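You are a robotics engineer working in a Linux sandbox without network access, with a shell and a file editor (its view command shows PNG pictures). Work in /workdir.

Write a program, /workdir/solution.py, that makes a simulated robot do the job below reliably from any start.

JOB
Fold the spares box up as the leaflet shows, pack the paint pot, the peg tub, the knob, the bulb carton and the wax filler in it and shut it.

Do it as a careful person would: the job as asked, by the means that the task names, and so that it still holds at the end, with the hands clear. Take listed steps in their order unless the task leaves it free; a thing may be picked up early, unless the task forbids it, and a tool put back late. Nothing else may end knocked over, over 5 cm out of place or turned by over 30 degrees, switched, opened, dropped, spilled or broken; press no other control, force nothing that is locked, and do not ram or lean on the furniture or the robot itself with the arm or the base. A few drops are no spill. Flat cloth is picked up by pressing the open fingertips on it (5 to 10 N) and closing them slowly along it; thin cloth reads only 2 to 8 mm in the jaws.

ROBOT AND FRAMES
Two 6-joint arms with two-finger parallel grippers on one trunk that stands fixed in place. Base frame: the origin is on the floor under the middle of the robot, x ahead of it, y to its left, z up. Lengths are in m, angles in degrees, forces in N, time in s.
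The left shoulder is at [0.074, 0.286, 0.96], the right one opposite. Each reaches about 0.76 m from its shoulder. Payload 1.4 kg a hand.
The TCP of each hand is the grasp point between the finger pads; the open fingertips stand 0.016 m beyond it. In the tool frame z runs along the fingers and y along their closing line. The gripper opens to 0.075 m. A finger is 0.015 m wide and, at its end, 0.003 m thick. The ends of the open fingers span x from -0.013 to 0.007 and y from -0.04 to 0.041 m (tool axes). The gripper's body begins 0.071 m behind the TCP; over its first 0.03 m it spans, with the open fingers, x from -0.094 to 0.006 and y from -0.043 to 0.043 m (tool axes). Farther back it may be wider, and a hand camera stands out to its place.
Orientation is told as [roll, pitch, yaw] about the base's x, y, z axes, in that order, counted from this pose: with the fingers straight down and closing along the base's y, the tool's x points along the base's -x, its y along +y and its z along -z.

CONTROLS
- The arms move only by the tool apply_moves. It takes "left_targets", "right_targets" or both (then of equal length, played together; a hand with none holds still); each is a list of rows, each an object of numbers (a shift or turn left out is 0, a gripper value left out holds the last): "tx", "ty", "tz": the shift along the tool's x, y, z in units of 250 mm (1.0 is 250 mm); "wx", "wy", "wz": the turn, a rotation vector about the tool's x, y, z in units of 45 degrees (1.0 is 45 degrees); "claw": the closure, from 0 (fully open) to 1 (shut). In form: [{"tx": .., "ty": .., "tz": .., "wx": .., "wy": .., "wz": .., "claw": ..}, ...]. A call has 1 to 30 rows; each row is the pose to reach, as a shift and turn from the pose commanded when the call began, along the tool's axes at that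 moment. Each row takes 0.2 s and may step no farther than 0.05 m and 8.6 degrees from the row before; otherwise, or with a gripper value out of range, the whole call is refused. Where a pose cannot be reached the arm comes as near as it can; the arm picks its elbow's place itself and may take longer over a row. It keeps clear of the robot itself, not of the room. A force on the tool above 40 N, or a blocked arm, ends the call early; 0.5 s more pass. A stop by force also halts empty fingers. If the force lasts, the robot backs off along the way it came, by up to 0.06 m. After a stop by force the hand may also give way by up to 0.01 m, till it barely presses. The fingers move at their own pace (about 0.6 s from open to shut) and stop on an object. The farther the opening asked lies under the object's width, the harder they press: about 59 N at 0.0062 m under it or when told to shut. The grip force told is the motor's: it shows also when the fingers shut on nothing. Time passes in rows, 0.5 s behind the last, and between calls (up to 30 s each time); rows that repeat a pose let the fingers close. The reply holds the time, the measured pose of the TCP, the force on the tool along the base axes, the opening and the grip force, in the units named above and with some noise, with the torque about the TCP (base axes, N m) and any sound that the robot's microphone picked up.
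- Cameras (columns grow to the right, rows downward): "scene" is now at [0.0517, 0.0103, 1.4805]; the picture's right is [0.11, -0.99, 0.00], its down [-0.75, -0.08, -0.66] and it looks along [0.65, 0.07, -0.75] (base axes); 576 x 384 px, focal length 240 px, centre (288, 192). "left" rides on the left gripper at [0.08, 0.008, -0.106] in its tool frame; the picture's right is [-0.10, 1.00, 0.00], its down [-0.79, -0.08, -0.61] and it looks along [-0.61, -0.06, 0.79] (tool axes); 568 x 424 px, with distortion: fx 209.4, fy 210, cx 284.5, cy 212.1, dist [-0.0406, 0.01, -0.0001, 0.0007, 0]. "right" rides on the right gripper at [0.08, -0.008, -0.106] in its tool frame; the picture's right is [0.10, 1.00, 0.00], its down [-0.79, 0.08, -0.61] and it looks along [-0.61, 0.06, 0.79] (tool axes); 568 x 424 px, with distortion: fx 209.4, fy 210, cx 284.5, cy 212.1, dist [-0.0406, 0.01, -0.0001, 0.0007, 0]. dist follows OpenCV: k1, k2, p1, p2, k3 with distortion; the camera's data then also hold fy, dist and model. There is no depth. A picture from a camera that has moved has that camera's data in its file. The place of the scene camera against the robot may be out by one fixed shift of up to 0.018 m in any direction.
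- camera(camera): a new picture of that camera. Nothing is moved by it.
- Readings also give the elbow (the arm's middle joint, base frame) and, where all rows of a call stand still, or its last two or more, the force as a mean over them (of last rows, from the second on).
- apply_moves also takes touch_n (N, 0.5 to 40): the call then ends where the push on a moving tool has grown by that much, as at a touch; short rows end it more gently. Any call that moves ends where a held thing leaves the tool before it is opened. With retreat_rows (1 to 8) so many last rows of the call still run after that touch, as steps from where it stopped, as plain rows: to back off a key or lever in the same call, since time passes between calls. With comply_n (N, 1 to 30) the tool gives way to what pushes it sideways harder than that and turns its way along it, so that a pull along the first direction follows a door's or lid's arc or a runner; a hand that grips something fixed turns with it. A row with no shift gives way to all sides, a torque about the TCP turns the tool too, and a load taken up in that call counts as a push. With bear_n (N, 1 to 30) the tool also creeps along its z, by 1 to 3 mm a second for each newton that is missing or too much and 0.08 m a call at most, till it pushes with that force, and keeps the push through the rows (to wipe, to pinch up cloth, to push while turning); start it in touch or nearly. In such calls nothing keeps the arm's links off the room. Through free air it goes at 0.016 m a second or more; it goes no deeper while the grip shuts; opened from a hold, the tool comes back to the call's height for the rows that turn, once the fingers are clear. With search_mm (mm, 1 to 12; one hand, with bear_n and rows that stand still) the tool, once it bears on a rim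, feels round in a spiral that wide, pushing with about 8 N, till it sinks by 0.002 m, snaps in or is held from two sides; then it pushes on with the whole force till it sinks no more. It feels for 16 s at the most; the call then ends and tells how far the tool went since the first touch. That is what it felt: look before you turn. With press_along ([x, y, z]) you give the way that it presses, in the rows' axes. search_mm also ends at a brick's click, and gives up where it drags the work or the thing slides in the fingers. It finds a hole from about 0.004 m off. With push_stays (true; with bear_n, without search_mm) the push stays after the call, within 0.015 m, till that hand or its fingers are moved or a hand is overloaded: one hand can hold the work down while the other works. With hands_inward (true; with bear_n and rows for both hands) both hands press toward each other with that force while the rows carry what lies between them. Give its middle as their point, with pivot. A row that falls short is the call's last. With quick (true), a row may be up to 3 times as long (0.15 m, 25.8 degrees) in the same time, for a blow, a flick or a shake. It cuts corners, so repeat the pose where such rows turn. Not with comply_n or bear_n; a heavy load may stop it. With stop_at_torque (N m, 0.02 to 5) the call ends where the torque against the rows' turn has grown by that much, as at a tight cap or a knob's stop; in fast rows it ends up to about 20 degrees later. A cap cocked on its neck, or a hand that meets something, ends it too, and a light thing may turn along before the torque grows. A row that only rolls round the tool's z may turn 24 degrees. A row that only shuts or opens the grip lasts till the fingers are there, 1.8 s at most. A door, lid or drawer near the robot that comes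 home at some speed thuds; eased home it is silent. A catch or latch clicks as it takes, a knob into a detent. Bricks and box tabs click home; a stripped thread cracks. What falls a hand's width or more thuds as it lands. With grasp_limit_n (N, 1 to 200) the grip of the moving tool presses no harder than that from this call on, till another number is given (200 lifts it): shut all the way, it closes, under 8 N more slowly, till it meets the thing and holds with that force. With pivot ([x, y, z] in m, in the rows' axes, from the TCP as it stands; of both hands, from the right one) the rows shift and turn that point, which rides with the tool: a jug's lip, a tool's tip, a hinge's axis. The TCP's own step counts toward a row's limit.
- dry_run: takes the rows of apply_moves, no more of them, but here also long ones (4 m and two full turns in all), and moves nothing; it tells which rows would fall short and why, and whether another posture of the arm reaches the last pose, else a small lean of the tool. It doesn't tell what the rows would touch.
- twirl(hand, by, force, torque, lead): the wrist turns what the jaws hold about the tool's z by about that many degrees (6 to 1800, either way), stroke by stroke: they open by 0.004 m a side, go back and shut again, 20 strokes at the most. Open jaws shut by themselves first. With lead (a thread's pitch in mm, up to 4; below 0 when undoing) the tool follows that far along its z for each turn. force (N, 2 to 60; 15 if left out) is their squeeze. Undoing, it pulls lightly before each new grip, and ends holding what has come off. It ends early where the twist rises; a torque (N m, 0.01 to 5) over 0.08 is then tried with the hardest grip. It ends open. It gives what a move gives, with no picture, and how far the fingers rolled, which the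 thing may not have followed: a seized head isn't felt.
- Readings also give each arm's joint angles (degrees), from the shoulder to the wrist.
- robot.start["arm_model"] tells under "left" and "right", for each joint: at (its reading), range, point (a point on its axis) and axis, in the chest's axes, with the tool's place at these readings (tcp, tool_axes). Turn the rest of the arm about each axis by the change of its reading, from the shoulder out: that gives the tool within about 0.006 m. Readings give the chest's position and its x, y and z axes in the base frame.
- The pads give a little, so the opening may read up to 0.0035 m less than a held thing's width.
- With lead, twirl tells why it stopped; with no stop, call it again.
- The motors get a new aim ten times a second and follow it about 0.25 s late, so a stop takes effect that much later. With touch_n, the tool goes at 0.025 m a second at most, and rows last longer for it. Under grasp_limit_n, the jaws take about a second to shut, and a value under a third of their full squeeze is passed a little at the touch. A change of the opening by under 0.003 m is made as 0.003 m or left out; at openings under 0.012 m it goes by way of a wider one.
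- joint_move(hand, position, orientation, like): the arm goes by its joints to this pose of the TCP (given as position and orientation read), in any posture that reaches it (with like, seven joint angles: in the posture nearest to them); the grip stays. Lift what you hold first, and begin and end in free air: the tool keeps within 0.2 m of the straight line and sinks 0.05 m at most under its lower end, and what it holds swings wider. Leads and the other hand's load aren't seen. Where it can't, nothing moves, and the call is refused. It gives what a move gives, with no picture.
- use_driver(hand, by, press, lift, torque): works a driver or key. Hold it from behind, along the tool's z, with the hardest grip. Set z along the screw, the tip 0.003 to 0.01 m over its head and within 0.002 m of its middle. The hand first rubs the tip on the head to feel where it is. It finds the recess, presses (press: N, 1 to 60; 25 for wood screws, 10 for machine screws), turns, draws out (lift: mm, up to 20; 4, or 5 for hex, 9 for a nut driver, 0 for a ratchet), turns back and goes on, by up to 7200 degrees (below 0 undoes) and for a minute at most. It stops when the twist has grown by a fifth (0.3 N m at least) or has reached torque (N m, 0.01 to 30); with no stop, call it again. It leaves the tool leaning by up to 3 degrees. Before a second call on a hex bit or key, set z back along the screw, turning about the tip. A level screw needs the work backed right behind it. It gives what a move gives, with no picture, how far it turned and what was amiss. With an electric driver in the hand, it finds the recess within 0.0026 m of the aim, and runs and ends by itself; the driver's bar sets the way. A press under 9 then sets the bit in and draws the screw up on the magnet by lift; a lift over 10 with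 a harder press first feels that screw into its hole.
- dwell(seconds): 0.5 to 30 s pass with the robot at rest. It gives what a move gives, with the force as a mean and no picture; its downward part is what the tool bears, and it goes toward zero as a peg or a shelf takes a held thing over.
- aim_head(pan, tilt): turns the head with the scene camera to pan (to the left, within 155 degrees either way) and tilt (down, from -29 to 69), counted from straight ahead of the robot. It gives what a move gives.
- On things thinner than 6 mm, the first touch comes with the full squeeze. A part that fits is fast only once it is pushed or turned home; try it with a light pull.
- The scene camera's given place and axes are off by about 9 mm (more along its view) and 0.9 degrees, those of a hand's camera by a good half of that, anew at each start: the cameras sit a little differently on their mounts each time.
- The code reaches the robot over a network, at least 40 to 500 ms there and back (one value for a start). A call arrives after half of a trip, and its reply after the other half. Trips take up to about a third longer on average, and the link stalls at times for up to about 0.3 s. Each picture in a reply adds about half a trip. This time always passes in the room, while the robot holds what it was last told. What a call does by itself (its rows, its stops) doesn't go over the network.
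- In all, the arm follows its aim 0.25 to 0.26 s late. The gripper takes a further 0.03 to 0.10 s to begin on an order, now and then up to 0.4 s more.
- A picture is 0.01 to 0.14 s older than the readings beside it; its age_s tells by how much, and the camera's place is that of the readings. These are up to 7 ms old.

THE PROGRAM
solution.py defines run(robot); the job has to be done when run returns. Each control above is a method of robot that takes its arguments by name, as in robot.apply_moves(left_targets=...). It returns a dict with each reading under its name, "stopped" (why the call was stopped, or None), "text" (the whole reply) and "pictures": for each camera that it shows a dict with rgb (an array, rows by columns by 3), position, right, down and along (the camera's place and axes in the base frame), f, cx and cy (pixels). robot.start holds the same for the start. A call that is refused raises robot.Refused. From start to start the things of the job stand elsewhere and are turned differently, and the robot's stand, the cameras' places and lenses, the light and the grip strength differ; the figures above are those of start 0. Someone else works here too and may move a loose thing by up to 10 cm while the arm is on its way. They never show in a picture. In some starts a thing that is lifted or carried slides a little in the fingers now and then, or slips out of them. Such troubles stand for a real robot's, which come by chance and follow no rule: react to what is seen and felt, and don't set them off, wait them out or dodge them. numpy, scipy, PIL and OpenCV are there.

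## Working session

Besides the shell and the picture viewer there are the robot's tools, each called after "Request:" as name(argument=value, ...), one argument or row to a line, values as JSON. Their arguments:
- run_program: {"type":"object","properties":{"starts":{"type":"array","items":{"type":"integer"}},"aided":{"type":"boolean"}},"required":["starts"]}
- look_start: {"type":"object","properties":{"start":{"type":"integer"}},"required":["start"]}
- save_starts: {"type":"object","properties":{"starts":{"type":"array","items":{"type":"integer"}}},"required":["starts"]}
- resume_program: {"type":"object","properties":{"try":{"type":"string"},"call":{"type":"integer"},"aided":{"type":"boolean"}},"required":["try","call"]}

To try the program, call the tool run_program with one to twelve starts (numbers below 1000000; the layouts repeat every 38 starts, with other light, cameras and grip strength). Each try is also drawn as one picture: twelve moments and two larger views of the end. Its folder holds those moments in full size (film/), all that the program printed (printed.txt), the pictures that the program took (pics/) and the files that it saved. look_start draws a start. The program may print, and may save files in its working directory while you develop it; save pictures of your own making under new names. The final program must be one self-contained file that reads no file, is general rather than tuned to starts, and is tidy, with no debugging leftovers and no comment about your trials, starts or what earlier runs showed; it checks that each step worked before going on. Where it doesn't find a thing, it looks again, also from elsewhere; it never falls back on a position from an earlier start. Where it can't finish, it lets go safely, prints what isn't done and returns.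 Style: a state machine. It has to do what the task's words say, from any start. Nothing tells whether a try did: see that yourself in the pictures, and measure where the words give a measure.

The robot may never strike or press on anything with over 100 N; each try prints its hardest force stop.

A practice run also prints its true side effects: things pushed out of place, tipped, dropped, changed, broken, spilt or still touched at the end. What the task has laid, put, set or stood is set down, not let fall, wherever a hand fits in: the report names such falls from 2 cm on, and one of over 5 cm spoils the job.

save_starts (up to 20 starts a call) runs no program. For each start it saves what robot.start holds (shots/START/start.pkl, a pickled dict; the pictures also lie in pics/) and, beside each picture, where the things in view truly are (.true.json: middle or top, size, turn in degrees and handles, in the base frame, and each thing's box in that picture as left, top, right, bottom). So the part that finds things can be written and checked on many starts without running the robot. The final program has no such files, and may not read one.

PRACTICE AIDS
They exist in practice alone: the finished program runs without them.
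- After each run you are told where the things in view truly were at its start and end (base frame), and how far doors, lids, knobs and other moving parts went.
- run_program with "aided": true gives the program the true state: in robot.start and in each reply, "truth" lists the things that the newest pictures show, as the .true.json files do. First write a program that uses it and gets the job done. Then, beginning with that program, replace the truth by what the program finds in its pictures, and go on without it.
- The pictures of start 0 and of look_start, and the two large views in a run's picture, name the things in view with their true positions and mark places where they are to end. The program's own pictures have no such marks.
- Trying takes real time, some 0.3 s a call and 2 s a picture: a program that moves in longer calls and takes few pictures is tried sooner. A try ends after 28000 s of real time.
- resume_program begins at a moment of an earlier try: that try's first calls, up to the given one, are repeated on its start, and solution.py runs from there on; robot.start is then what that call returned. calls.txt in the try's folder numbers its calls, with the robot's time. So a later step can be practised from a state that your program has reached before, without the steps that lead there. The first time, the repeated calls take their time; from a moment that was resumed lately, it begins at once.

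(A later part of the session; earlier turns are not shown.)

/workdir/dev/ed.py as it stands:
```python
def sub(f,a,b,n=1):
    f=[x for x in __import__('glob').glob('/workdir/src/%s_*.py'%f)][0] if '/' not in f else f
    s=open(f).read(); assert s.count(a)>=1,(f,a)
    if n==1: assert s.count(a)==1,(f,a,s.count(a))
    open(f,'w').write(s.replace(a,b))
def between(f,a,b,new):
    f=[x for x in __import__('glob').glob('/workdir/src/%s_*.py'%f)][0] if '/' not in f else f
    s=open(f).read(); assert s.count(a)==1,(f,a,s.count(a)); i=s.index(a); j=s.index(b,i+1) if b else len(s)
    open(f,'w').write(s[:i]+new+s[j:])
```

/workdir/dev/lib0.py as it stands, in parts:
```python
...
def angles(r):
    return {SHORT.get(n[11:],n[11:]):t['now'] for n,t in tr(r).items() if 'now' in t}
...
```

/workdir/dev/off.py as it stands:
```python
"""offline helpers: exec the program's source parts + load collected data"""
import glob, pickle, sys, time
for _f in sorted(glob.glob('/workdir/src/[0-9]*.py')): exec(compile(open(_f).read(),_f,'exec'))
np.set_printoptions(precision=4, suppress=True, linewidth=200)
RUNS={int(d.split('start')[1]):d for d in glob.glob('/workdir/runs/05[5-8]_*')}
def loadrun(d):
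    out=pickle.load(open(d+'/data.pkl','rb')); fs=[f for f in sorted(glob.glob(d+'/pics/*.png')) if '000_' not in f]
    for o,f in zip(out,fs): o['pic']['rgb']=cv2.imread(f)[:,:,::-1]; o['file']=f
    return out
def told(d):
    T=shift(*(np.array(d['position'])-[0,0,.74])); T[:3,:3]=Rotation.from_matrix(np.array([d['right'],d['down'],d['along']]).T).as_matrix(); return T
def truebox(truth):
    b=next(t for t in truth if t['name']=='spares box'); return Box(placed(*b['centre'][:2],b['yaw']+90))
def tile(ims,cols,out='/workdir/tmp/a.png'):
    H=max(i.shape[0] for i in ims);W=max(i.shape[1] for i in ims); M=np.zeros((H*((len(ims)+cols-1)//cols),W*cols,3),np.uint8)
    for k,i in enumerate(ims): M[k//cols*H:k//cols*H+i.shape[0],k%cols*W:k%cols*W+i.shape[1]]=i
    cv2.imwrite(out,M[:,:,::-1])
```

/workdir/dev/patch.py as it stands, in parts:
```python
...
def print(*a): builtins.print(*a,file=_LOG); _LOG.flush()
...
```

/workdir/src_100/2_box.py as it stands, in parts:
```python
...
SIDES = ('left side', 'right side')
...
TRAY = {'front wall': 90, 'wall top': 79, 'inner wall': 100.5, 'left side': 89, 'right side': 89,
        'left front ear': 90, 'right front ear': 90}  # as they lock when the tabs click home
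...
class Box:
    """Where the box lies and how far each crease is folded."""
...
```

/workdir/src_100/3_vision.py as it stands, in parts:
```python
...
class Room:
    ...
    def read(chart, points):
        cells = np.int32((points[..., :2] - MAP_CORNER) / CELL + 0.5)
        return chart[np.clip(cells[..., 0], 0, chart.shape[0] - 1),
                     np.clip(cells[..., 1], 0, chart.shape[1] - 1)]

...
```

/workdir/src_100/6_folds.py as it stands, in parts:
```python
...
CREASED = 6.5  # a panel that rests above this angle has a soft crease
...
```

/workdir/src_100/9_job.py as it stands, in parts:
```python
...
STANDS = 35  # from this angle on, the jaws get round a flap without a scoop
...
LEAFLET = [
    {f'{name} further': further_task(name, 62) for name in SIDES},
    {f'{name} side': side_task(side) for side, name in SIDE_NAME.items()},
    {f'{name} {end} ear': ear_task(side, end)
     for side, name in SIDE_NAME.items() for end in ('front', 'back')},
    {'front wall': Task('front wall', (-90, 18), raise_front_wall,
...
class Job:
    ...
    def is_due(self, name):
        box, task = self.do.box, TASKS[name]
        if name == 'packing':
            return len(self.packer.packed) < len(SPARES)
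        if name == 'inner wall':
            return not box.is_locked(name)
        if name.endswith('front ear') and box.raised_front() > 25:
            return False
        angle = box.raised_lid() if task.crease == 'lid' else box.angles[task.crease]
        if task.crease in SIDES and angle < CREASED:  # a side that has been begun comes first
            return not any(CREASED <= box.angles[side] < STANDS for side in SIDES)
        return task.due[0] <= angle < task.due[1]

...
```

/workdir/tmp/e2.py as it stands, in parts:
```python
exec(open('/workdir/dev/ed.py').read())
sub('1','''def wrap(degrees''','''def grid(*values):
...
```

Request:
run_program(
  starts=[128,130,131,132,133,134,135,136,139,141,142,143],
  aided=true,
)

```text
start 128: the program ran to its end; ended at 400 s after 192 calls; force stops 0; side effects: none; picture: runs/100_start128/film.png
truly, at the start (base frame, m): spares box middle [0.395, 0.037, 0.741], turned -74.0 degrees; paint pot middle [0.708, -0.201, 0.77], turned -90.0 degrees; spares box inside top [0.396, 0.037, 0.743], turned -74.0 degrees; peg tub middle [0.686, -0.285, 0.765], turned -90.0 degrees; knob middle [0.621, -0.201, 0.766], turned -90.0 degrees; bulb carton middle [0.591, -0.283, 0.768], turned -82.0 degrees; wax filler middle [0.518, -0.221, 0.762], turned -95.0 degrees; spares box wall top middle [0.272, 0.002, 0.741], turned to -0.0 degrees (shut 90.0, open 0.0); spares box front wall middle [0.298, 0.009, 0.741], turned to -0.0 degrees (shut 90.0, open 0.0); spares box inner wall middle [0.247, -0.006, 0.741], turned to 0.0 degrees (shut 90.0, open 0.0); spares box left front ear middle [0.26, 0.133, 0.741], turned to -0.0 degrees (shut 90.0, open 0.0); spares box left side middle [0.358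, 0.162, 0.741], turned to 0.0 degrees (shut 90.0, open 0.0); spares box right front ear middle [0.332, -0.116, 0.741], turned to -0.0 degrees (shut 90.0, open 0.0); spares box right side middle [0.431, -0.088, 0.741], turned to 0.0 degrees (shut 90.0, open 0.0); spares box back wall middle [0.491, 0.065, 0.741], turned to -0.0 degrees (shut 90.0, open 0.0); spares box left back ear middle [0.454, 0.189, 0.741], turned to 0.0 degrees (shut 90.0, open 0.0)
truly, at the end (base frame, m): spares box middle [0.396, 0.039, 0.742], turned -74.0 degrees; paint pot middle [0.708, -0.201, 0.77], turned -90.0 degrees; spares box inside top [0.398, 0.04, 0.743], turned -74.0 degrees; peg tub middle [0.686, -0.285, 0.765], turned -90.0 degrees; knob middle [0.621, -0.201, 0.766], turned -90.0 degrees; bulb carton middle [0.591, -0.283, 0.768], turned -82.0 degrees; wax filler middle [0.518, -0.221, 0.762], turned -95.0 degrees; spares box left side middle [0.359, 0.164, 0.742], turned to 0.0 degrees (shut 90.0, open 0.0); spares box left front ear middle [0.261, 0.135, 0.742], turned to 0.0 degrees (shut 90.0, open 0.0)
truly, parts that move: spares box wall top turns from 90 (shut) to 0 (open) degrees: -0 at the start, -0 to -0 on the way, 0 at the end; spares box front wall turns from 90 (shut) to 0 (open) degrees: -0 at the start, -0 to -0 on the way, 0 at the end; spares box inner wall turns from 90 (shut) to 0 (open) degrees: 0 at the start, 0 to 0 on the way, 0 at the end; spares box left front ear turns from 90 (shut) to 0 (open) degrees: -0 at the start, -0 to -0 on the way, 0 at the end; spares box left side turns from 90 (shut) to 0 (open) degrees: 0 at the start, 0 to 0 on the way, 0 at the end; spares box right front ear turns from 90 (shut) to 0 (open) degrees: -0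 at the start, -0 to -0 on the way, 0 at the end; spares box right side turns from 90 (shut) to 0 (open) degrees: 0 at the start, 0 to 0 on the way, -0 at the end; spares box back wall turns from 90 (shut) to 0 (open) degrees: -0 at the start, -0 to -0 on the way, -0 at the end

start 130: the program ran to its end; ended at 656 s after 312 calls; force stops 0; side effects: none; picture: runs/100_start130/film.png
truly, at the start (base frame, m): spares box middle [0.311, -0.02, 0.741], turned -85.0 degrees; paint pot middle [0.392, -0.35, 0.77], turned 90.0 degrees; spares box inside top [0.312, -0.02, 0.743], turned -85.0 degrees; peg tub middle [0.414, -0.266, 0.765], turned 90.0 degrees; knob middle [0.479, -0.35, 0.766], turned 90.0 degrees; bulb carton middle [0.509, -0.268, 0.768], turned 98.0 degrees; wax filler middle [0.582, -0.331, 0.762], turned 85.0 degrees; spares box front wall middle [0.211, -0.028, 0.741], turned to -0.0 degrees (shut 90.0, open 0.0); spares box wall top middle [0.184, -0.03, 0.741], turned to -0.0 degrees (shut 90.0, open 0.0); spares box inner wall middle [0.158, -0.033, 0.741], turned to -0.0 degrees (shut 90.0, open 0.0); spares box right side middle [0.321, -0.15, 0.741], turned to 0.0 degrees (shut 90.0, open 0.0); spares box right front ear middle [0.219, -0.158, 0.741], turned to -0.0 degrees (shut 90.0, open 0.0); spares box back wall middle [0.411, -0.012, 0.741], turned to -0.0 degrees (shut 90.0, open 0.0); spares box left side middle [0.3, 0.11, 0.741], turned to 0.0 degrees (shut 90.0, open 0.0); spares box left front ear middle [0.198, 0.101, 0.741], turned to -0.0 degrees (shut 90.0, open 0.0); spares box right back ear middle [0.421, -0.141, 0.741], turned to 0.0 degrees (shut 90.0, open 0.0)
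truly, at the end (base frame, m): spares box middle [0.396, -0.002, 0.742], turned -85.0 degrees; paint pot middle [0.392, -0.35, 0.77], turned 90.0 degrees; spares box inside top [0.398, -0.002, 0.743], turned -85.0 degrees; peg tub middle [0.414, -0.266, 0.765], turned 90.0 degrees; knob middle [0.479, -0.35, 0.766], turned 90.0 degrees; bulb carton middle [0.509, -0.268, 0.768], turned 98.0 degrees; wax filler middle [0.582, -0.331, 0.762], turned 85.0 degrees; spares board middle [0.484, -0.308, 0.746], turned 90.0 degrees; box leaflet middle [0.67, 0.451, 0.873], turned -96.0 degrees; spares box right front ear middle [0.306, -0.141, 0.742], turned to 0.0 degrees (shut 90.0, open 0.0)
truly, parts that move: spares box front wall turns from 90 (shut) to 0 (open) degrees: -0 at the start, -0 to -0 on the way, 0 at the end; spares box wall top turns from 90 (shut) to 0 (open) degrees: -0 at the start, -0 to -0 on the way, -0 at the end; spares box inner wall turns from 90 (shut) to 0 (open) degrees: -0 at the start, -0 to -0 on the way, -0 at the end; spares box right side turns from 90 (shut) to 0 (open) degrees: 0 at the start, -0.1 to 0 on the way, -0 at the end; spares box right front ear turns from 90 (shut) to 0 (open) degrees: -0 at the start, -0 to -0 on the way, 0 at the end; spares box back wall turns from 90 (shut) to 0 (open) degrees: -0 at the start, -0 to -0 on the way, -0 at the end; spares box left side turns from 90 (shut) to 0 (open) degrees: 0 at the start, -0.1 to 0 on the way, -0 at the end; spares box left front ear turns from 90 (shut) to 0 (open) degrees: -0 at the start, -0 to 0.1 on the way, 0.1 at the end

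start 131: the program ran to its end; ended at 448 s after 230 calls; force stops 0; side effects: none; picture: runs/100_start131/film.png
truly, at the start (base frame, m): spares box middle [0.432, 0.04, 0.741], turned -111.0 degrees; paint pot middle [0.482, -0.215, 0.77], turned -7.0 degrees; spares box inside top [0.434, 0.039, 0.743], turned -111.0 degrees; peg tub middle [0.562, -0.247, 0.765], turned -7.0 degrees; knob middle [0.471, -0.301, 0.766], turned -7.0 degrees; bulb carton middle [0.548, -0.341, 0.768], turned 1.0 degrees; wax filler middle [0.477, -0.406, 0.762], turned -12.0 degrees; spares box right front ear middle [0.29, -0.045, 0.741], turned to -0.0 degrees (shut 90.0, open 0.0); spares box inner wall middle [0.289, 0.095, 0.741], turned to 0.0 degrees (shut 90.0, open 0.0); spares box wall top middle [0.313, 0.085, 0.741], turned to -0.0 degrees (shut 90.0, open 0.0); spares box front wall middle [0.338, 0.076, 0.741], turned to -0.0 degrees (shut 90.0, open 0.0); spares box right side middle [0.386, -0.082, 0.741], turned to 0.0 degrees (shut 90.0, open 0.0); spares box left front ear middle [0.383, 0.198, 0.741], turned to -0.0 degrees (shut 90.0, open 0.0); spares box right back ear middle [0.479, -0.117, 0.741], turned to 0.0 degrees (shut 90.0, open 0.0); spares board middle [0.512, -0.311, 0.746], turned -7.0 degrees; spares box back wall middle [0.526, 0.004, 0.741], turned to -0.0 degrees (shut 90.0, open 0.0)
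truly, at the end (base frame, m): spares box middle [0.4, 0.047, 0.742], turned -108.0 degrees; paint pot middle [0.482, -0.215, 0.77], turned -7.0 degrees; spares box inside top [0.402, 0.046, 0.743], turned -108.0 degrees; peg tub middle [0.562, -0.247, 0.765], turned -7.0 degrees; knob middle [0.471, -0.301, 0.766], turned -7.0 degrees; bulb carton middle [0.548, -0.341, 0.768], turned 1.0 degrees; wax filler middle [0.477, -0.406, 0.762], turned -12.0 degrees; spares box left front ear middle [0.344, 0.202, 0.742], turned to 0.0 degrees (shut 90.0, open 0.0); spares board middle [0.512, -0.311, 0.746], turned -7.0 degrees
truly, parts that move: spares box right front ear turns from 90 (shut) to 0 (open) degrees: -0 at the start, -0 to -0 on the way, 0 at the end; spares box inner wall turns from 90 (shut) to 0 (open) degrees: 0 at the start, 0 to 0 on the way, -0 at the end; spares box wall top turns from 90 (shut) to 0 (open) degrees: -0 at the start, -0 to -0 on the way, 0 at the end; spares box front wall turns from 90 (shut) to 0 (open) degrees: -0 at the start, -0 to -0 on the way, 0 at the end; spares box right side turns from 90 (shut) to 0 (open) degrees: 0 at the start, 0 to 0 on the way, -0 at the end; spares box left front ear turns from 90 (shut) to 0 (open) degrees: -0 at the start, -0 to -0 on the way, 0 at the end; spares box right back ear turns from 90 (shut) to 0 (open) degrees: 0 at the start, 0 to 0 on the way, 0 at the end; spares box back wall turns from 90 (shut) to 0 (open) degrees: -0 at the start, -0 to -0 on the way, -0 at the end

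start 132: the program ran to its end; ended at 492 s after 280 calls; force stops 0; side effects: none; picture: runs/100_start132/film.png
truly, at the start (base frame, m): spares box middle [0.366, 0.2, 0.741], turned -85.0 degrees; paint pot middle [0.489, -0.122, 0.77], turned 36.0 degrees; spares box inside top [0.368, 0.201, 0.743], turned -85.0 degrees; peg tub middle [0.57, -0.091, 0.765], turned 36.0 degrees; knob middle [0.541, -0.193, 0.766], turned 36.0 degrees; bulb carton middle [0.624, -0.168, 0.768], turned 44.0 degrees; wax filler middle [0.617, -0.264, 0.762], turned 31.0 degrees; spares box right front ear middle [0.276, 0.061, 0.741], turned to -0.0 degrees (shut 90.0, open 0.0); spares box right side middle [0.378, 0.071, 0.741], turned to 0.0 degrees (shut 90.0, open 0.0); spares box front wall middle [0.266, 0.191, 0.741], turned to -0.0 degrees (shut 90.0, open 0.0); spares box wall top middle [0.239, 0.189, 0.741], turned to -0.0 degrees (shut 90.0, open 0.0); spares box inner wall middle [0.213, 0.186, 0.741], turned to -0.0 degrees (shut 90.0, open 0.0); spares box right back ear middle [0.477, 0.08, 0.741], turned to 0.0 degrees (shut 90.0, open 0.0); spares box back wall middle [0.466, 0.21, 0.741], turned to -0.0 degrees (shut 90.0, open 0.0); spares box left front ear middle [0.252, 0.32, 0.741], turned to -0.0 degrees (shut 90.0, open 0.0); spares box left side middle [0.354, 0.33, 0.741], turned to 0.0 degrees (shut 90.0, open 0.0)
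truly, at the end (base frame, m): spares box middle [0.384, 0.195, 0.742], turned -97.0 degrees; paint pot middle [0.489, -0.122, 0.77], turned 36.0 degrees; spares box inside top [0.386, 0.195, 0.743], turned -97.0 degrees; peg tub middle [0.57, -0.091, 0.765], turned 36.0 degrees; knob middle [0.541, -0.193, 0.766], turned 36.0 degrees; bulb carton middle [0.624, -0.168, 0.768], turned 44.0 degrees; wax filler middle [0.617, -0.264, 0.762], turned 31.0 degrees; spares box left front ear middle [0.299, 0.337, 0.742], turned to 0.0 degrees (shut 90.0, open 0.0); spares box left side middle [0.4, 0.324, 0.742], turned to -0.0 degrees (shut 90.0, open 0.0); spares box inner wall middle [0.232, 0.214, 0.742], turned to -0.0 degrees (shut 90.0, open 0.0); spares box wall top middle [0.258, 0.211, 0.742], turned to -0.0 degrees (shut 90.0, open 0.0); spares box front wall middle [0.285, 0.208, 0.742], turned to 0.0 degrees (shut 90.0, open 0.0); spares box left back ear middle [0.499, 0.312, 0.742], turned to 0.0 degrees (shut 90.0, open 0.0)
truly, parts that move: spares box right front ear turns from 90 (shut) to 0 (open) degrees: -0 at the start, -0 to -0 on the way, 0 at the end; spares box right side turns from 90 (shut) to 0 (open) degrees: 0 at the start, -0.1 to 0.1 on the way, -0 at the end; spares box front wall turns from 90 (shut) to 0 (open) degrees: -0 at the start, -0 to -0 on the way, 0 at the end; spares box wall top turns from 90 (shut) to 0 (open) degrees: -0 at the start, -0 to -0 on the way, -0 at the end; spares box inner wall turns from 90 (shut) to 0 (open) degrees: -0 at the start, -0 to -0 on the way, -0 at the end; spares box right back ear turns from 90 (shut) to 0 (open) degrees: 0 at the start, 0 to 0 on the way, 0 at the end; spares box back wall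 turns from 90 (shut) to 0 (open) degrees: -0 at the start, -0.1 to -0 on the way, 0 at the end; spares box left front ear turns from 90 (shut) to 0 (open) degrees: -0 at the start, -0 to -0 on the way, 0 at the end

start 133: the program ran to its end; ended at 1090 s after 528 calls; force stops 0; side effects: none; picture: runs/100_start133/film.png
truly, at the start (base frame, m): spares box middle [0.338, 0.176, 0.741], turned -81.0 degrees; paint pot middle [0.496, -0.002, 0.77], turned 11.0 degrees; spares box inside top [0.339, 0.176, 0.743], turned -81.0 degrees; peg tub middle [0.583, -0.007, 0.765], turned 11.0 degrees; knob middle [0.513, -0.087, 0.766], turned 11.0 degrees; bulb carton middle [0.599, -0.1, 0.768], turned 19.0 degrees; wax filler middle [0.553, -0.184, 0.762], turned 6.0 degrees; spares box front wall middle [0.239, 0.16, 0.741], turned to -0.0 degrees (shut 90.0, open 0.0); spares box right side middle [0.358, 0.047, 0.741], turned to 0.0 degrees (shut 90.0, open 0.0); spares box wall top middle [0.212, 0.156, 0.741], turned to -0.0 degrees (shut 90.0, open 0.0); spares box right front ear middle [0.256, 0.031, 0.741], turned to -0.0 degrees (shut 90.0, open 0.0); spares box inner wall middle [0.186, 0.152, 0.741], turned to -0.0 degrees (shut 90.0, open 0.0); spares box back wall middle [0.437, 0.191, 0.741], turned to -0.0 degrees (shut 90.0, open 0.0); spares box right back ear middle [0.456, 0.062, 0.741], turned to 0.0 degrees (shut 90.0, open 0.0); spares box left side middle [0.318, 0.304, 0.741], turned to 0.0 degrees (shut 90.0, open 0.0); spares box left front ear middle [0.216, 0.288, 0.741], turned to -0.0 degrees (shut 90.0, open 0.0)
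truly, at the end (base frame, m): spares box middle [0.438, 0.22, 0.742], turned -79.0 degrees; paint pot middle [0.496, -0.002, 0.77], turned 11.0 degrees; spares box inside top [0.44, 0.221, 0.743], turned -79.0 degrees; peg tub middle [0.583, -0.007, 0.765], turned 11.0 degrees; knob middle [0.513, -0.087, 0.766], turned 11.0 degrees; bulb carton middle [0.599, -0.1, 0.768], turned 19.0 degrees; wax filler middle [0.553, -0.184, 0.762], turned 6.0 degrees; spares box left front ear middle [0.312, 0.327, 0.742], turned to 0.0 degrees (shut 90.0, open 0.0); spares box left side middle [0.412, 0.348, 0.742], turned to -0.0 degrees (shut 90.0, open 0.0); spares box wall top middle [0.313, 0.195, 0.742], turned to 0.0 degrees (shut 90.0, open 0.0); spares box inner wall middle [0.288, 0.19, 0.742], turned to -0.0 degrees (shut 90.0, open 0.0); spares box front wall middle [0.34, 0.2, 0.742], turned to 0.0 degrees (shut 90.0, open 0.0); spares box left back ear middle [0.51, 0.367, 0.742], turned to 0.0 degrees (shut 90.0, open 0.0)
truly, parts that move: spares box front wall turns from 90 (shut) to 0 (open) degrees: -0 at the start, -0 to -0 on the way, 0 at the end; spares box right side turns from 90 (shut) to 0 (open) degrees: 0 at the start, 0 to 0 on the way, -0 at the end; spares box wall top turns from 90 (shut) to 0 (open) degrees: -0 at the start, -0 to -0 on the way, 0 at the end; spares box right front ear turns from 90 (shut) to 0 (open) degrees: -0 at the start, -0 to 1.7 on the way, 1.1 at the end; spares box inner wall turns from 90 (shut) to 0 (open) degrees: -0 at the start, -0 to -0 on the way, -0 at the end; spares box back wall turns from 90 (shut) to 0 (open) degrees: -0 at the start, -0 to -0 on the way, 0 at the end; spares box right back ear turns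 from 90 (shut) to 0 (open) degrees: 0 at the start, 0 to 0 on the way, 0 at the end; spares box left side turns from 90 (shut) to 0 (open) degrees: 0 at the start, 0 to 0 on the way, -0 at the end

start 134: the program ran to its end; ended at 603 s after 241 calls; force stops 0; side effects: none; picture: runs/100_start134/film.png
truly, at the start (base frame, m): spares box middle [0.278, 0.117, 0.741], turned -47.0 degrees; paint pot middle [0.479, -0.109, 0.77], turned 113.0 degrees; spares box inside top [0.28, 0.118, 0.743], turned -47.0 degrees; peg tub middle [0.466, -0.023, 0.765], turned 113.0 degrees; knob middle [0.559, -0.074, 0.766], turned 113.0 degrees; bulb carton middle [0.554, 0.013, 0.768], turned 121.0 degrees; wax filler middle [0.646, -0.015, 0.762], turned 108.0 degrees; spares box back wall middle [0.352, 0.185, 0.741], turned to -0.0 degrees (shut 90.0, open 0.0); spares box lid middle [0.421, 0.25, 0.741], turned to -0.0 degrees (shut 90.0, open 0.0); spares box left back ear middle [0.263, 0.28, 0.741], turned to 0.0 degrees (shut 90.0, open 0.0); spares box right front ear middle [0.292, -0.048, 0.741], turned to -0.0 degrees (shut 90.0, open 0.0); spares box left lid wing middle [0.342, 0.34, 0.741], turned to 0.0 degrees (shut 90.0, open 0.0); spares box right back ear middle [0.44, 0.09, 0.741], turned to 0.0 degrees (shut 90.0, open 0.0); spares box left side middle [0.19, 0.212, 0.741], turned to 0.0 degrees (shut 90.0, open 0.0); spares box right lid wing middle [0.505, 0.164, 0.741], turned to 0.0 degrees (shut 90.0, open 0.0); spares box right side middle [0.367, 0.022, 0.741], turned to 0.0 degrees (shut 90.0, open 0.0)
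truly, at the end (base frame, m): spares box middle [0.303, 0.12, 0.742], turned -45.0 degrees; paint pot middle [0.482, -0.111, 0.77], turned 114.0 degrees; spares box inside top [0.304, 0.121, 0.743], turned -45.0 degrees; peg tub middle [0.468, -0.026, 0.765], turned 114.0 degrees; knob middle [0.562, -0.076, 0.766], turned 114.0 degrees; bulb carton middle [0.556, 0.011, 0.768], turned 122.0 degrees; wax filler middle [0.648, -0.016, 0.762], turned 109.0 degrees; box leaflet middle [0.263, 0.668, 0.873], turned -50.0 degrees; spares box left lid wing middle [0.36, 0.345, 0.742], turned to 0.0 degrees (shut 90.0, open 0.0); spares box left back ear middle [0.283, 0.283, 0.742], turned to -0.0 degrees (shut 90.0, open 0.0); spares box left side middle [0.212, 0.213, 0.742], turned to -0.0 degrees (shut 90.0, open 0.0); spares box lid middle [0.442, 0.257, 0.741], turned to 0.0 degrees (shut 90.0, open 0.0); spares box lid flap middle [0.507, 0.321, 0.741], turned to 0.0 degrees (shut 90.0, open 0.0); spares box back wall middle [0.375, 0.191, 0.742], turned to -0.0 degrees (shut 90.0, open 0.0)
truly, parts that move: spares box back wall turns from 90 (shut) to 0 (open) degrees: -0 at the start, -0 to -0 on the way, -0 at the end; spares box lid turns from 90 (shut) to 0 (open) degrees: -0 at the start, -0 to -0 on the way, 0 at the end; spares box left back ear turns from 90 (shut) to 0 (open) degrees: 0 at the start, 0 to 0 on the way, -0 at the end; spares box right front ear turns from 90 (shut) to 0 (open) degrees: -0 at the start, -0 to -0 on the way, 0 at the end; spares box left lid wing turns from 90 (shut) to 0 (open) degrees: 0 at the start, 0 to 0 on the way, 0 at the end; spares box right back ear turns from 90 (shut) to 0 (open) degrees: 0 at the start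, 0 to 0.6 on the way, 0 at the end; spares box left side turns from 90 (shut) to 0 (open) degrees: 0 at the start, 0 to 0 on the way, -0 at the end; spares box right lid wing turns from 90 (shut) to 0 (open) degrees: 0 at the start, 0 to 0 on the way, 0 at the end

start 135: the program ran to its end; ended at 531 s after 268 calls; force stops 0; side effects: none; picture: runs/100_start135/film.png
truly, at the start (base frame, m): spares box middle [0.387, 0.06, 0.741], turned -71.0 degrees; paint pot middle [0.515, -0.149, 0.77], turned 6.0 degrees; spares box inside top [0.388, 0.061, 0.743], turned -71.0 degrees; peg tub middle [0.601, -0.162, 0.765], turned 6.0 degrees; knob middle [0.525, -0.236, 0.766], turned 6.0 degrees; bulb carton middle [0.609, -0.257, 0.768], turned 14.0 degrees; wax filler middle [0.556, -0.336, 0.762], turned 1.0 degrees; spares box wall top middle [0.267, 0.019, 0.741], turned to -0.0 degrees (shut 90.0, open 0.0); spares box front wall middle [0.292, 0.028, 0.741], turned to -0.0 degrees (shut 90.0, open 0.0); spares box inner wall middle [0.242, 0.01, 0.741], turned to 0.0 degrees (shut 90.0, open 0.0); spares box left front ear middle [0.248, 0.15, 0.741], turned to -0.0 degrees (shut 90.0, open 0.0); spares box right front ear middle [0.332, -0.096, 0.741], turned to -0.0 degrees (shut 90.0, open 0.0); spares box left side middle [0.344, 0.183, 0.741], turned to 0.0 degrees (shut 90.0, open 0.0); spares box right side middle [0.429, -0.063, 0.741], turned to 0.0 degrees (shut 90.0, open 0.0); spares board middle [0.567, -0.236, 0.746], turned 6.0 degrees; spares box back wall middle [0.482, 0.093, 0.741], turned to -0.0 degrees (shut 90.0, open 0.0)
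truly, at the end (base frame, m): spares box middle [0.449, 0.061, 0.742], turned -83.0 degrees; paint pot middle [0.515, -0.149, 0.77], turned 6.0 degrees; spares box inside top [0.451, 0.061, 0.743], turned -83.0 degrees; peg tub middle [0.601, -0.162, 0.765], turned 6.0 degrees; knob middle [0.525, -0.236, 0.766], turned 6.0 degrees; bulb carton middle [0.609, -0.257, 0.768], turned 14.0 degrees; wax filler middle [0.556, -0.336, 0.762], turned 1.0 degrees; spares box left front ear middle [0.331, 0.177, 0.742], turned to 1.3 degrees (shut 90.0, open 0.0); spares box left side middle [0.432, 0.19, 0.741], turned to -0.0 degrees (shut 90.0, open 0.0)
truly, parts that move: spares box wall top turns from 90 (shut) to 0 (open) degrees: -0 at the start, -0 to -0 on the way, 0 at the end; spares box front wall turns from 90 (shut) to 0 (open) degrees: -0 at the start, -0 to -0 on the way, 0 at the end; spares box inner wall turns from 90 (shut) to 0 (open) degrees: 0 at the start, 0 to 0 on the way, 0 at the end; spares box left front ear turns from 90 (shut) to 0 (open) degrees: -0 at the start, -0 to 1.6 on the way, 1.3 at the end; spares box right front ear turns from 90 (shut) to 0 (open) degrees: -0 at the start, -0 to 0.7 on the way, 0.4 at the end; spares box left side turns from 90 (shut) to 0 (open) degrees: 0 at the start, 0 to 0 on the way, -0 at the end; spares box right side turns from 90 (shut) to 0 (open) degrees: 0 at the start, 0 to 0 on the way, -0 at the end; spares box back wall turns from 90 (shut) to 0 (open) degrees: -0 at the start, -0 to -0 on the way, -0 at the end

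start 136: the program ran to its end; ended at 560 s after 302 calls; force stops 0; side effects: none; picture: runs/100_start136/film.png
truly, at the start (base frame, m): spares box middle [0.334, 0.183, 0.741], turned -85.0 degrees; paint pot middle [0.474, -0.173, 0.77], turned 112.0 degrees; spares box inside top [0.335, 0.183, 0.743], turned -85.0 degrees; peg tub middle [0.463, -0.087, 0.765], turned 112.0 degrees; knob middle [0.554, -0.141, 0.766], turned 112.0 degrees; bulb carton middle [0.552, -0.054, 0.768], turned 120.0 degrees; wax filler middle [0.643, -0.084, 0.762], turned 107.0 degrees; spares box right side middle [0.345, 0.053, 0.741], turned to 0.0 degrees (shut 90.0, open 0.0); spares box right front ear middle [0.242, 0.045, 0.741], turned to -0.0 degrees (shut 90.0, open 0.0); spares box front wall middle [0.234, 0.174, 0.741], turned to -0.0 degrees (shut 90.0, open 0.0); spares box wall top middle [0.207, 0.172, 0.741], turned to -0.0 degrees (shut 90.0, open 0.0); spares box inner wall middle [0.181, 0.17, 0.741], turned to 0.0 degrees (shut 90.0, open 0.0); spares box right back ear middle [0.444, 0.062, 0.741], turned to 0.0 degrees (shut 90.0, open 0.0); spares box back wall middle [0.434, 0.191, 0.741], turned to -0.0 degrees (shut 90.0, open 0.0); spares box left side middle [0.323, 0.313, 0.741], turned to 0.0 degrees (shut 90.0, open 0.0); spares box left front ear middle [0.221, 0.304, 0.741], turned to -0.0 degrees (shut 90.0, open 0.0)
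truly, at the end (base frame, m): spares box middle [0.375, 0.215, 0.742], turned -99.0 degrees; paint pot middle [0.474, -0.173, 0.77], turned 112.0 degrees; spares box inside top [0.377, 0.215, 0.743], turned -99.0 degrees; peg tub middle [0.463, -0.087, 0.765], turned 112.0 degrees; knob middle [0.554, -0.141, 0.766], turned 112.0 degrees; bulb carton middle [0.552, -0.054, 0.768], turned 120.0 degrees; wax filler middle [0.643, -0.084, 0.762], turned 107.0 degrees; spares box left front ear middle [0.295, 0.36, 0.742], turned to 0.0 degrees (shut 90.0, open 0.0); spares box left side middle [0.396, 0.344, 0.742], turned to -0.0 degrees (shut 90.0, open 0.0); spares box inner wall middle [0.224, 0.24, 0.742], turned to 0.0 degrees (shut 90.0, open 0.0); spares box wall top middle [0.25, 0.235, 0.742], turned to 0.0 degrees (shut 90.0, open 0.0); spares box front wall middle [0.276, 0.231, 0.742], turned to 0.0 degrees (shut 90.0, open 0.0); spares box left back ear middle [0.494, 0.328, 0.742], turned to 0.0 degrees (shut 90.0, open 0.0)
truly, parts that move: spares box right side turns from 90 (shut) to 0 (open) degrees: 0 at the start, 0 to 0 on the way, -0 at the end; spares box right front ear turns from 90 (shut) to 0 (open) degrees: -0 at the start, -0 to -0 on the way, 0 at the end; spares box front wall turns from 90 (shut) to 0 (open) degrees: -0 at the start, -0 to -0 on the way, 0 at the end; spares box wall top turns from 90 (shut) to 0 (open) degrees: -0 at the start, -0 to -0 on the way, 0 at the end; spares box inner wall turns from 90 (shut) to 0 (open) degrees: 0 at the start, 0 to 0 on the way, 0 at the end; spares box right back ear turns from 90 (shut) to 0 (open) degrees: 0 at the start, 0 to 0 on the way, 0 at the end; spares box back wall turns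 from 90 (shut) to 0 (open) degrees: -0 at the start, -0 to -0 on the way, -0 at the end; spares box left side turns from 90 (shut) to 0 (open) degrees: 0 at the start, 0 to 0 on the way, -0 at the end

start 139: the program ran to its end; ended at 726 s after 459 calls; force stops 0; side effects: none; picture: runs/100_start139/film.png
truly, at the start (base frame, m): spares box middle [0.307, 0.136, 0.741], turned -114.0 degrees; paint pot middle [0.641, -0.214, 0.77], turned -96.0 degrees; spares box inside top [0.309, 0.136, 0.743], turned -114.0 degrees; peg tub middle [0.611, -0.295, 0.765], turned -96.0 degrees; knob middle [0.555, -0.205, 0.766], turned -96.0 degrees; bulb carton middle [0.517, -0.283, 0.768], turned -88.0 degrees; wax filler middle [0.45, -0.214, 0.762], turned -101.0 degrees; spares box right side middle [0.255, 0.017, 0.741], turned to 0.0 degrees (shut 90.0, open 0.0); spares box right front ear middle [0.161, 0.059, 0.741], turned to -0.0 degrees (shut 90.0, open 0.0); spares box right back ear middle [0.346, -0.023, 0.741], turned to 0.0 degrees (shut 90.0, open 0.0); spares box front wall middle [0.216, 0.177, 0.741], turned to -0.0 degrees (shut 90.0, open 0.0); spares box back wall middle [0.399, 0.096, 0.741], turned to -0.0 degrees (shut 90.0, open 0.0); spares box wall top middle [0.191, 0.188, 0.741], turned to -0.0 degrees (shut 90.0, open 0.0); spares box inner wall middle [0.167, 0.198, 0.741], turned to -0.0 degrees (shut 90.0, open 0.0); spares box right lid wing middle [0.44, -0.054, 0.741], turned to 0.0 degrees (shut 90.0, open 0.0); spares box left side middle [0.36, 0.255, 0.741], turned to 0.0 degrees (shut 90.0, open 0.0)
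truly, at the end (base frame, m): spares box middle [0.377, 0.138, 0.742], turned -101.0 degrees; paint pot middle [0.641, -0.214, 0.77], turned -96.0 degrees; spares box inside top [0.378, 0.138, 0.743], turned -101.0 degrees; peg tub middle [0.611, -0.295, 0.765], turned -96.0 degrees; knob middle [0.555, -0.205, 0.766], turned -96.0 degrees; bulb carton middle [0.517, -0.283, 0.768], turned -88.0 degrees; wax filler middle [0.45, -0.214, 0.762], turned -101.0 degrees; spares box left front ear middle [0.301, 0.285, 0.742], turned to 0.0 degrees (shut 90.0, open 0.0); spares box left side middle [0.402, 0.266, 0.742], turned to -0.1 degrees (shut 90.0, open 0.0); spares box inner wall middle [0.226, 0.168, 0.742], turned to -0.0 degrees (shut 90.0, open 0.0); spares box wall top middle [0.252, 0.163, 0.742], turned to -0.0 degrees (shut 90.0, open 0.0); spares box front wall middle [0.278, 0.157, 0.742], turned to -0.0 degrees (shut 90.0, open 0.0); spares box left back ear middle [0.5, 0.246, 0.742], turned to 0.0 degrees (shut 90.0, open 0.0); box leaflet middle [0.652, 0.497, 0.873], turned -88.0 degrees
truly, parts that move: spares box right side turns from 90 (shut) to 0 (open) degrees: 0 at the start, -0.1 to 0 on the way, -0.1 at the end; spares box right front ear turns from 90 (shut) to 0 (open) degrees: -0 at the start, -0 to -0 on the way, 0 at the end; spares box right back ear turns from 90 (shut) to 0 (open) degrees: 0 at the start, 0 to 0 on the way, 0 at the end; spares box front wall turns from 90 (shut) to 0 (open) degrees: -0 at the start, -0 to -0 on the way, -0 at the end; spares box back wall turns from 90 (shut) to 0 (open) degrees: -0 at the start, -0.1 to -0 on the way, -0.1 at the end; spares box wall top turns from 90 (shut) to 0 (open) degrees: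 -0 at the start, -0 to -0 on the way, -0 at the end; spares box inner wall turns from 90 (shut) to 0 (open) degrees: -0 at the start, -0 to -0 on the way, -0 at the end; spares box right lid wing turns from 90 (shut) to 0 (open) degrees: 0 at the start, 0 to 0.1 on the way, 0.1 at the end

start 141: the program ran to its end; ended at 421 s after 231 calls; force stops 0; side effects: none; picture: runs/100_start141/film.png
truly, at the start (base frame, m): spares box middle [0.409, 0.165, 0.741], turned -98.0 degrees; paint pot middle [0.459, -0.171, 0.77], turned 43.0 degrees; spares box inside top [0.411, 0.165, 0.743], turned -98.0 degrees; peg tub middle [0.536, -0.13, 0.765], turned 43.0 degrees; knob middle [0.518, -0.234, 0.766], turned 43.0 degrees; bulb carton middle [0.599, -0.201, 0.768], turned 51.0 degrees; wax filler middle [0.603, -0.296, 0.762], turned 38.0 degrees; spares box right front ear middle [0.29, 0.051, 0.741], turned to -0.0 degrees (shut 90.0, open 0.0); spares box right side middle [0.391, 0.036, 0.741], turned to 0.0 degrees (shut 90.0, open 0.0); spares box front wall middle [0.31, 0.179, 0.741], turned to -0.0 degrees (shut 90.0, open 0.0); spares box wall top middle [0.284, 0.183, 0.741], turned to -0.0 degrees (shut 90.0, open 0.0); spares box inner wall middle [0.257, 0.187, 0.741], turned to 0.0 degrees (shut 90.0, open 0.0); spares box right back ear middle [0.49, 0.022, 0.741], turned to 0.0 degrees (shut 90.0, open 0.0); spares box back wall middle [0.509, 0.151, 0.741], turned to -0.0 degrees (shut 90.0, open 0.0); spares box left front ear middle [0.327, 0.308, 0.741], turned to -0.0 degrees (shut 90.0, open 0.0); spares box left side middle [0.428, 0.294, 0.741], turned to 0.0 degrees (shut 90.0, open 0.0)
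truly, at the end (base frame, m): spares box middle [0.41, 0.131, 0.742], turned -98.0 degrees; paint pot middle [0.459, -0.171, 0.77], turned 43.0 degrees; spares box inside top [0.411, 0.131, 0.743], turned -98.0 degrees; peg tub middle [0.536, -0.13, 0.765], turned 43.0 degrees; knob middle [0.518, -0.234, 0.766], turned 43.0 degrees; bulb carton middle [0.599, -0.201, 0.768], turned 51.0 degrees; wax filler middle [0.603, -0.296, 0.762], turned 38.0 degrees; spares box left front ear middle [0.327, 0.274, 0.742], turned to 0.0 degrees (shut 90.0, open 0.0); spares box left side middle [0.429, 0.26, 0.742], turned to -0.0 degrees (shut 90.0, open 0.0); spares box inner wall middle [0.258, 0.153, 0.742], turned to -0.0 degrees (shut 90.0, open 0.0); spares box wall top middle [0.284, 0.149, 0.742], turned to -0.0 degrees (shut 90.0, open 0.0); spares box front wall middle [0.31, 0.145, 0.742], turned to 0.0 degrees (shut 90.0, open 0.0)
truly, parts that move: spares box right front ear turns from 90 (shut) to 0 (open) degrees: -0 at the start, -0 to -0 on the way, 0 at the end; spares box right side turns from 90 (shut) to 0 (open) degrees: 0 at the start, 0 to 0.2 on the way, 0.1 at the end; spares box front wall turns from 90 (shut) to 0 (open) degrees: -0 at the start, -0 to -0 on the way, 0 at the end; spares box wall top turns from 90 (shut) to 0 (open) degrees: -0 at the start, -0 to -0 on the way, -0 at the end; spares box inner wall turns from 90 (shut) to 0 (open) degrees: 0 at the start, 0 to 0 on the way, -0 at the end; spares box right back ear turns from 90 (shut) to 0 (open) degrees: 0 at the start, 0 to 0 on the way, 0 at the end; spares box back wall turns from 90 (shut) to 0 (open) degrees: -0 at the start, -0.1 to -0 on the way, -0 at the end; spares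 box left front ear turns from 90 (shut) to 0 (open) degrees: -0 at the start, -0 to -0 on the way, 0 at the end

start 142: the program ran to its end; ended at 747 s after 390 calls; force stops 0; side effects: none; picture: runs/100_start142/film.png
truly, at the start (base frame, m): spares box middle [0.328, 0.154, 0.741], turned -84.0 degrees; paint pot middle [0.542, -0.065, 0.77], turned -29.0 degrees; spares box inside top [0.329, 0.154, 0.743], turned -84.0 degrees; peg tub middle [0.604, -0.126, 0.765], turned -29.0 degrees; knob middle [0.499, -0.141, 0.766], turned -29.0 degrees; bulb carton middle [0.555, -0.208, 0.768], turned -21.0 degrees; wax filler middle [0.466, -0.241, 0.762], turned -34.0 degrees; spares box right side middle [0.34, 0.025, 0.741], turned to 0.0 degrees (shut 90.0, open 0.0); spares box front wall middle [0.228, 0.144, 0.741], turned to -0.0 degrees (shut 90.0, open 0.0); spares box wall top middle [0.201, 0.142, 0.741], turned to -0.0 degrees (shut 90.0, open 0.0); spares box right front ear middle [0.238, 0.015, 0.741], turned to -0.0 degrees (shut 90.0, open 0.0); spares box back wall middle [0.427, 0.164, 0.741], turned to -0.0 degrees (shut 90.0, open 0.0); spares box inner wall middle [0.175, 0.139, 0.741], turned to -0.0 degrees (shut 90.0, open 0.0); spares box right back ear middle [0.44, 0.035, 0.741], turned to 0.0 degrees (shut 90.0, open 0.0); spares box left side middle [0.315, 0.284, 0.741], turned to 0.0 degrees (shut 90.0, open 0.0); spares box left front ear middle [0.213, 0.274, 0.741], turned to -0.0 degrees (shut 90.0, open 0.0)
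truly, at the end (base frame, m): spares box middle [0.402, 0.17, 0.742], turned -91.0 degrees; paint pot middle [0.542, -0.065, 0.77], turned -29.0 degrees; spares box inside top [0.404, 0.17, 0.743], turned -91.0 degrees; peg tub middle [0.604, -0.126, 0.765], turned -29.0 degrees; knob middle [0.499, -0.141, 0.766], turned -29.0 degrees; bulb carton middle [0.555, -0.208, 0.768], turned -21.0 degrees; wax filler middle [0.466, -0.241, 0.762], turned -34.0 degrees; spares box left front ear middle [0.302, 0.302, 0.742], turned to 0.1 degrees (shut 90.0, open 0.0); spares box left side middle [0.405, 0.3, 0.741], turned to -0.0 degrees (shut 90.0, open 0.0); spares box inner wall middle [0.249, 0.173, 0.742], turned to 0.0 degrees (shut 90.0, open 0.0); spares box wall top middle [0.275, 0.173, 0.742], turned to 0.0 degrees (shut 90.0, open 0.0); spares box front wall middle [0.302, 0.172, 0.742], turned to 0.0 degrees (shut 90.0, open 0.0); spares box left back ear middle [0.505, 0.298, 0.742], turned to 0.0 degrees (shut 90.0, open 0.0)
truly, parts that move: spares box right side turns from 90 (shut) to 0 (open) degrees: 0 at the start, 0 to 0 on the way, -0 at the end; spares box front wall turns from 90 (shut) to 0 (open) degrees: -0 at the start, -0 to -0 on the way, 0 at the end; spares box wall top turns from 90 (shut) to 0 (open) degrees: -0 at the start, -0 to -0 on the way, 0 at the end; spares box right front ear turns from 90 (shut) to 0 (open) degrees: -0 at the start, -0 to -0 on the way, 0 at the end; spares box back wall turns from 90 (shut) to 0 (open) degrees: -0 at the start, -0.1 to -0 on the way, -0 at the end; spares box inner wall turns from 90 (shut) to 0 (open) degrees: -0 at the start, -0 to -0 on the way, 0 at the end; spares box right back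 ear turns from 90 (shut) to 0 (open) degrees: 0 at the start, 0 to 0 on the way, 0 at the end; spares box left side turns from 90 (shut) to 0 (open) degrees: 0 at the start, -0.1 to 0 on the way, -0 at the end

start 143: the program ran to its end; ended at 816 s after 342 calls; force stops 0; side effects: none; picture: runs/100_start143/film.png
truly, at the start (base frame, m): spares box middle [0.387, 0.06, 0.741], turned -80.0 degrees; paint pot middle [0.624, -0.329, 0.77], turned -141.0 degrees; spares box inside top [0.389, 0.06, 0.743], turned -80.0 degrees; peg tub middle [0.545, -0.364, 0.765], turned -141.0 degrees; knob middle [0.57, -0.261, 0.766], turned -141.0 degrees; bulb carton middle [0.487, -0.289, 0.768], turned -133.0 degrees; wax filler middle [0.489, -0.193, 0.762], turned -146.0 degrees; spares box wall top middle [0.262, 0.038, 0.741], turned to -0.0 degrees (shut 90.0, open 0.0); spares box front wall middle [0.288, 0.042, 0.741], turned to -0.0 degrees (shut 90.0, open 0.0); spares box inner wall middle [0.236, 0.033, 0.741], turned to 0.0 degrees (shut 90.0, open 0.0); spares box left front ear middle [0.263, 0.17, 0.741], turned to -0.0 degrees (shut 90.0, open 0.0); spares box right front ear middle [0.309, -0.086, 0.741], turned to -0.0 degrees (shut 90.0, open 0.0); spares box left side middle [0.364, 0.188, 0.741], turned to 0.0 degrees (shut 90.0, open 0.0); spares box right side middle [0.41, -0.068, 0.741], turned to 0.0 degrees (shut 90.0, open 0.0); spares box back wall middle [0.486, 0.078, 0.741], turned to -0.0 degrees (shut 90.0, open 0.0); spares box left back ear middle [0.462, 0.205, 0.741], turned to 0.0 degrees (shut 90.0, open 0.0)
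truly, at the end (base frame, m): spares box middle [0.408, 0.043, 0.742], turned -93.0 degrees; paint pot middle [0.624, -0.329, 0.77], turned -141.0 degrees; spares box inside top [0.41, 0.042, 0.743], turned -93.0 degrees; peg tub middle [0.545, -0.364, 0.765], turned -141.0 degrees; knob middle [0.57, -0.261, 0.766], turned -141.0 degrees; bulb carton middle [0.487, -0.289, 0.768], turned -133.0 degrees; wax filler middle [0.489, -0.193, 0.762], turned -146.0 degrees; spares box left front ear middle [0.312, 0.177, 0.742], turned to 0.1 degrees (shut 90.0, open 0.0); spares board middle [0.534, -0.284, 0.746], turned -141.0 degrees
truly, parts that move: spares box wall top turns from 90 (shut) to 0 (open) degrees: -0 at the start, -0 to -0 on the way, 0 at the end; spares box front wall turns from 90 (shut) to 0 (open) degrees: -0 at the start, -0 to -0 on the way, 0 at the end; spares box inner wall turns from 90 (shut) to 0 (open) degrees: 0 at the start, 0 to 0 on the way, 0 at the end; spares box left front ear turns from 90 (shut) to 0 (open) degrees: -0 at the start, -0 to 0.1 on the way, 0.1 at the end; spares box right front ear turns from 90 (shut) to 0 (open) degrees: -0 at the start, -0 to -0 on the way, 0 at the end; spares box left side turns from 90 (shut) to 0 (open) degrees: 0 at the start, 0 to 0 on the way, -0 at the end; spares box right side turns from 90 (shut) to 0 (open) degrees: 0 at the start, 0 to 0 on the way, -0 at the end; spares box back wall turns from 90 (shut) to 0 (open) degrees: -0 at the start, -0 to -0 on the way, -0 at the end
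```

```bash
cd /workdir; dev/lg 100_start128 1 30 | cut -c1-220; echo; dev/lg 100_start141 1 14 | cut -c1-220; grep -h "^Setback\|Error" runs/100_*/log.txt | cut -c1-90 | sort | uniq -c | sort -rn | head
```

```text
--- runs/100_start128
== survey #0 t=0
gauge (0.011 0.010 0.4)
== calibrate #4 t=10
 inspect #46 (0.405 0.050 16.5) err -0 -2 -0.2   
== right side further #46 t=104 (0.405 0.047 16.3) -1 30
Setback: the jaws read 0 mm where they should hold the card.
== recover #51 t=112
 inspect #62 (0.405 0.050 16.6) err -0 -0 -0.2   
== right side further #62 t=136 (0.404 0.050 16.4) -1 20
Setback: the jaws read 0 mm where they should hold the card.
== recover #67 t=145
 inspect #78 (0.405 0.050 16.6) err 0 -1 -0.2   
== right side further #78 t=168 (0.405 0.049 16.4) -1 38
Setback: the jaws read 0 mm where they should hold the card.
== recover #83 t=178
 inspect #94 (0.405 0.050 16.7) err -0 -1 -0.3   
== right side further #94 t=201 (0.405 0.049 16.4) -1 30
Setback: the jaws read 0 mm where they should hold the card.
== recover #99 t=210
 inspect #110 (0.405 0.050 16.7) err 1 -1 -0.3   
== right side further #110 t=234 (0.406 0.049 16.4) -1 20
Setback: the jaws read 0 mm where they should hold the card.
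== recover #115 t=243
 inspect #126 (0.405 0.050 16.7) err 0 -1 -0.3   
== right side further #126 t=267 (0.405 0.049 16.4) -1 38
Setback: the jaws read 0 mm where they should hold the card.
== recover #131 t=276
 inspect #142 (0.405 0.051 16.8) err 0 -1 -0.3   
== right side further #142 t=300 (0.405 0.050 16.5) -1 30
Setback: the jaws read 0 mm where they should hold the card.

--- runs/100_start141
== survey #0 t=0
gauge (-0.005 0.012 -0.1)
== calibrate #4 t=8
 inspect #47 (0.405 0.177 -8.4) err 0 0 0.1   
== left side further #47 t=98 (0.405 0.177 -8.3) 1 30
Setback: the jaws read 0 mm where they should hold the card.
== recover #52 t=105
 inspect #63 (0.405 0.176 -8.2) err -0 -0 -0.3   
== left side further #63 t=127 (0.405 0.176 -8.5) 1 20
Setback: the jaws read 0 mm where they should hold the card.
== recover #68 t=134
 inspect #79 (0.405 0.176 -8.2) err -0 -0 -0.2   
== left side further #79 t=156 (0.405 0.176 -8.5) 1 38
Setback: the jaws read 0 mm where they should hold the card.
    126 Setback: the jaws read 0 mm where they should hold the card.
     16 Setback: no hand can slide the box.
```

```bash
cd /workdir; python3 - <<'EOF'
exec(open('/workdir/dev/ed.py').read())
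sub('9',"""        if task.crease in SIDES and angle < CREASED:  # a side that has been begun comes first
            return not any(CREASED <= box.angles[side] < STANDS for side in SIDES)
""","""        begun = any(CREASED <= box.angles[side] < STANDS for side in SIDES)
        if begun and task.crease in SIDES and angle < CREASED:  # the other side comes first
            return False
""")
EOF
cat > tmp/t1.py <<'EOF'
exec(open('dev/off.py').read())
import types
j=Job.__new__(Job); j.packer=types.SimpleNamespace(packed={})
def due(**k):
    S={'LS':'left side','RS':'right side','FW':'front wall','BW':'back wall','LW':'left lid wing','RW':'right lid wing','TK':'lid flap'}
    a={S[n]:v for n,v in k.items() if n in S}|k.get('x',{})
    j.do=types.SimpleNamespace(box=Box(np.eye(4),a))
    print({n:v for n,v in k.items() if n!='x'},next([n for n in s if j.is_due(n)] for s in LEAFLET if any(map(j.is_due,s))))
due(); due(LS=13); due(LS=50); due(LS=75); due(LS=75,RS=13); due(LS=75,RS=75); due(LS=10,RS=20)
x=TRAY|{'left back ear':82,'right back ear':82}
due(x=x); due(x=x,TK=68,LW=52,RW=86); due(x=x,TK=68,LW=86,RW=86,BW=20); due(x=x,TK=68,LW=86,RW=86,BW=38)
EOF
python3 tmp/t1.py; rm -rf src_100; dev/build
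```

```text
{} ['left side', 'right side']
{'LS': 13} ['left side']
{'LS': 50} ['left side further']
{'LS': 75} ['right side']
{'LS': 75, 'RS': 13} ['right side']
{'LS': 75, 'RS': 75} ['left front ear', 'left back ear', 'right front ear', 'right back ear']
{'LS': 10, 'RS': 20} ['left side', 'right side']
{} ['lid flap', 'left lid wing', 'right lid wing']
{'TK': 68, 'LW': 52, 'RW': 86} ['left lid wing further']
{'TK': 68, 'LW': 86, 'RW': 86, 'BW': 20} ['back wall']
{'TK': 68, 'LW': 86, 'RW': 86, 'BW': 38} ['packing']
```

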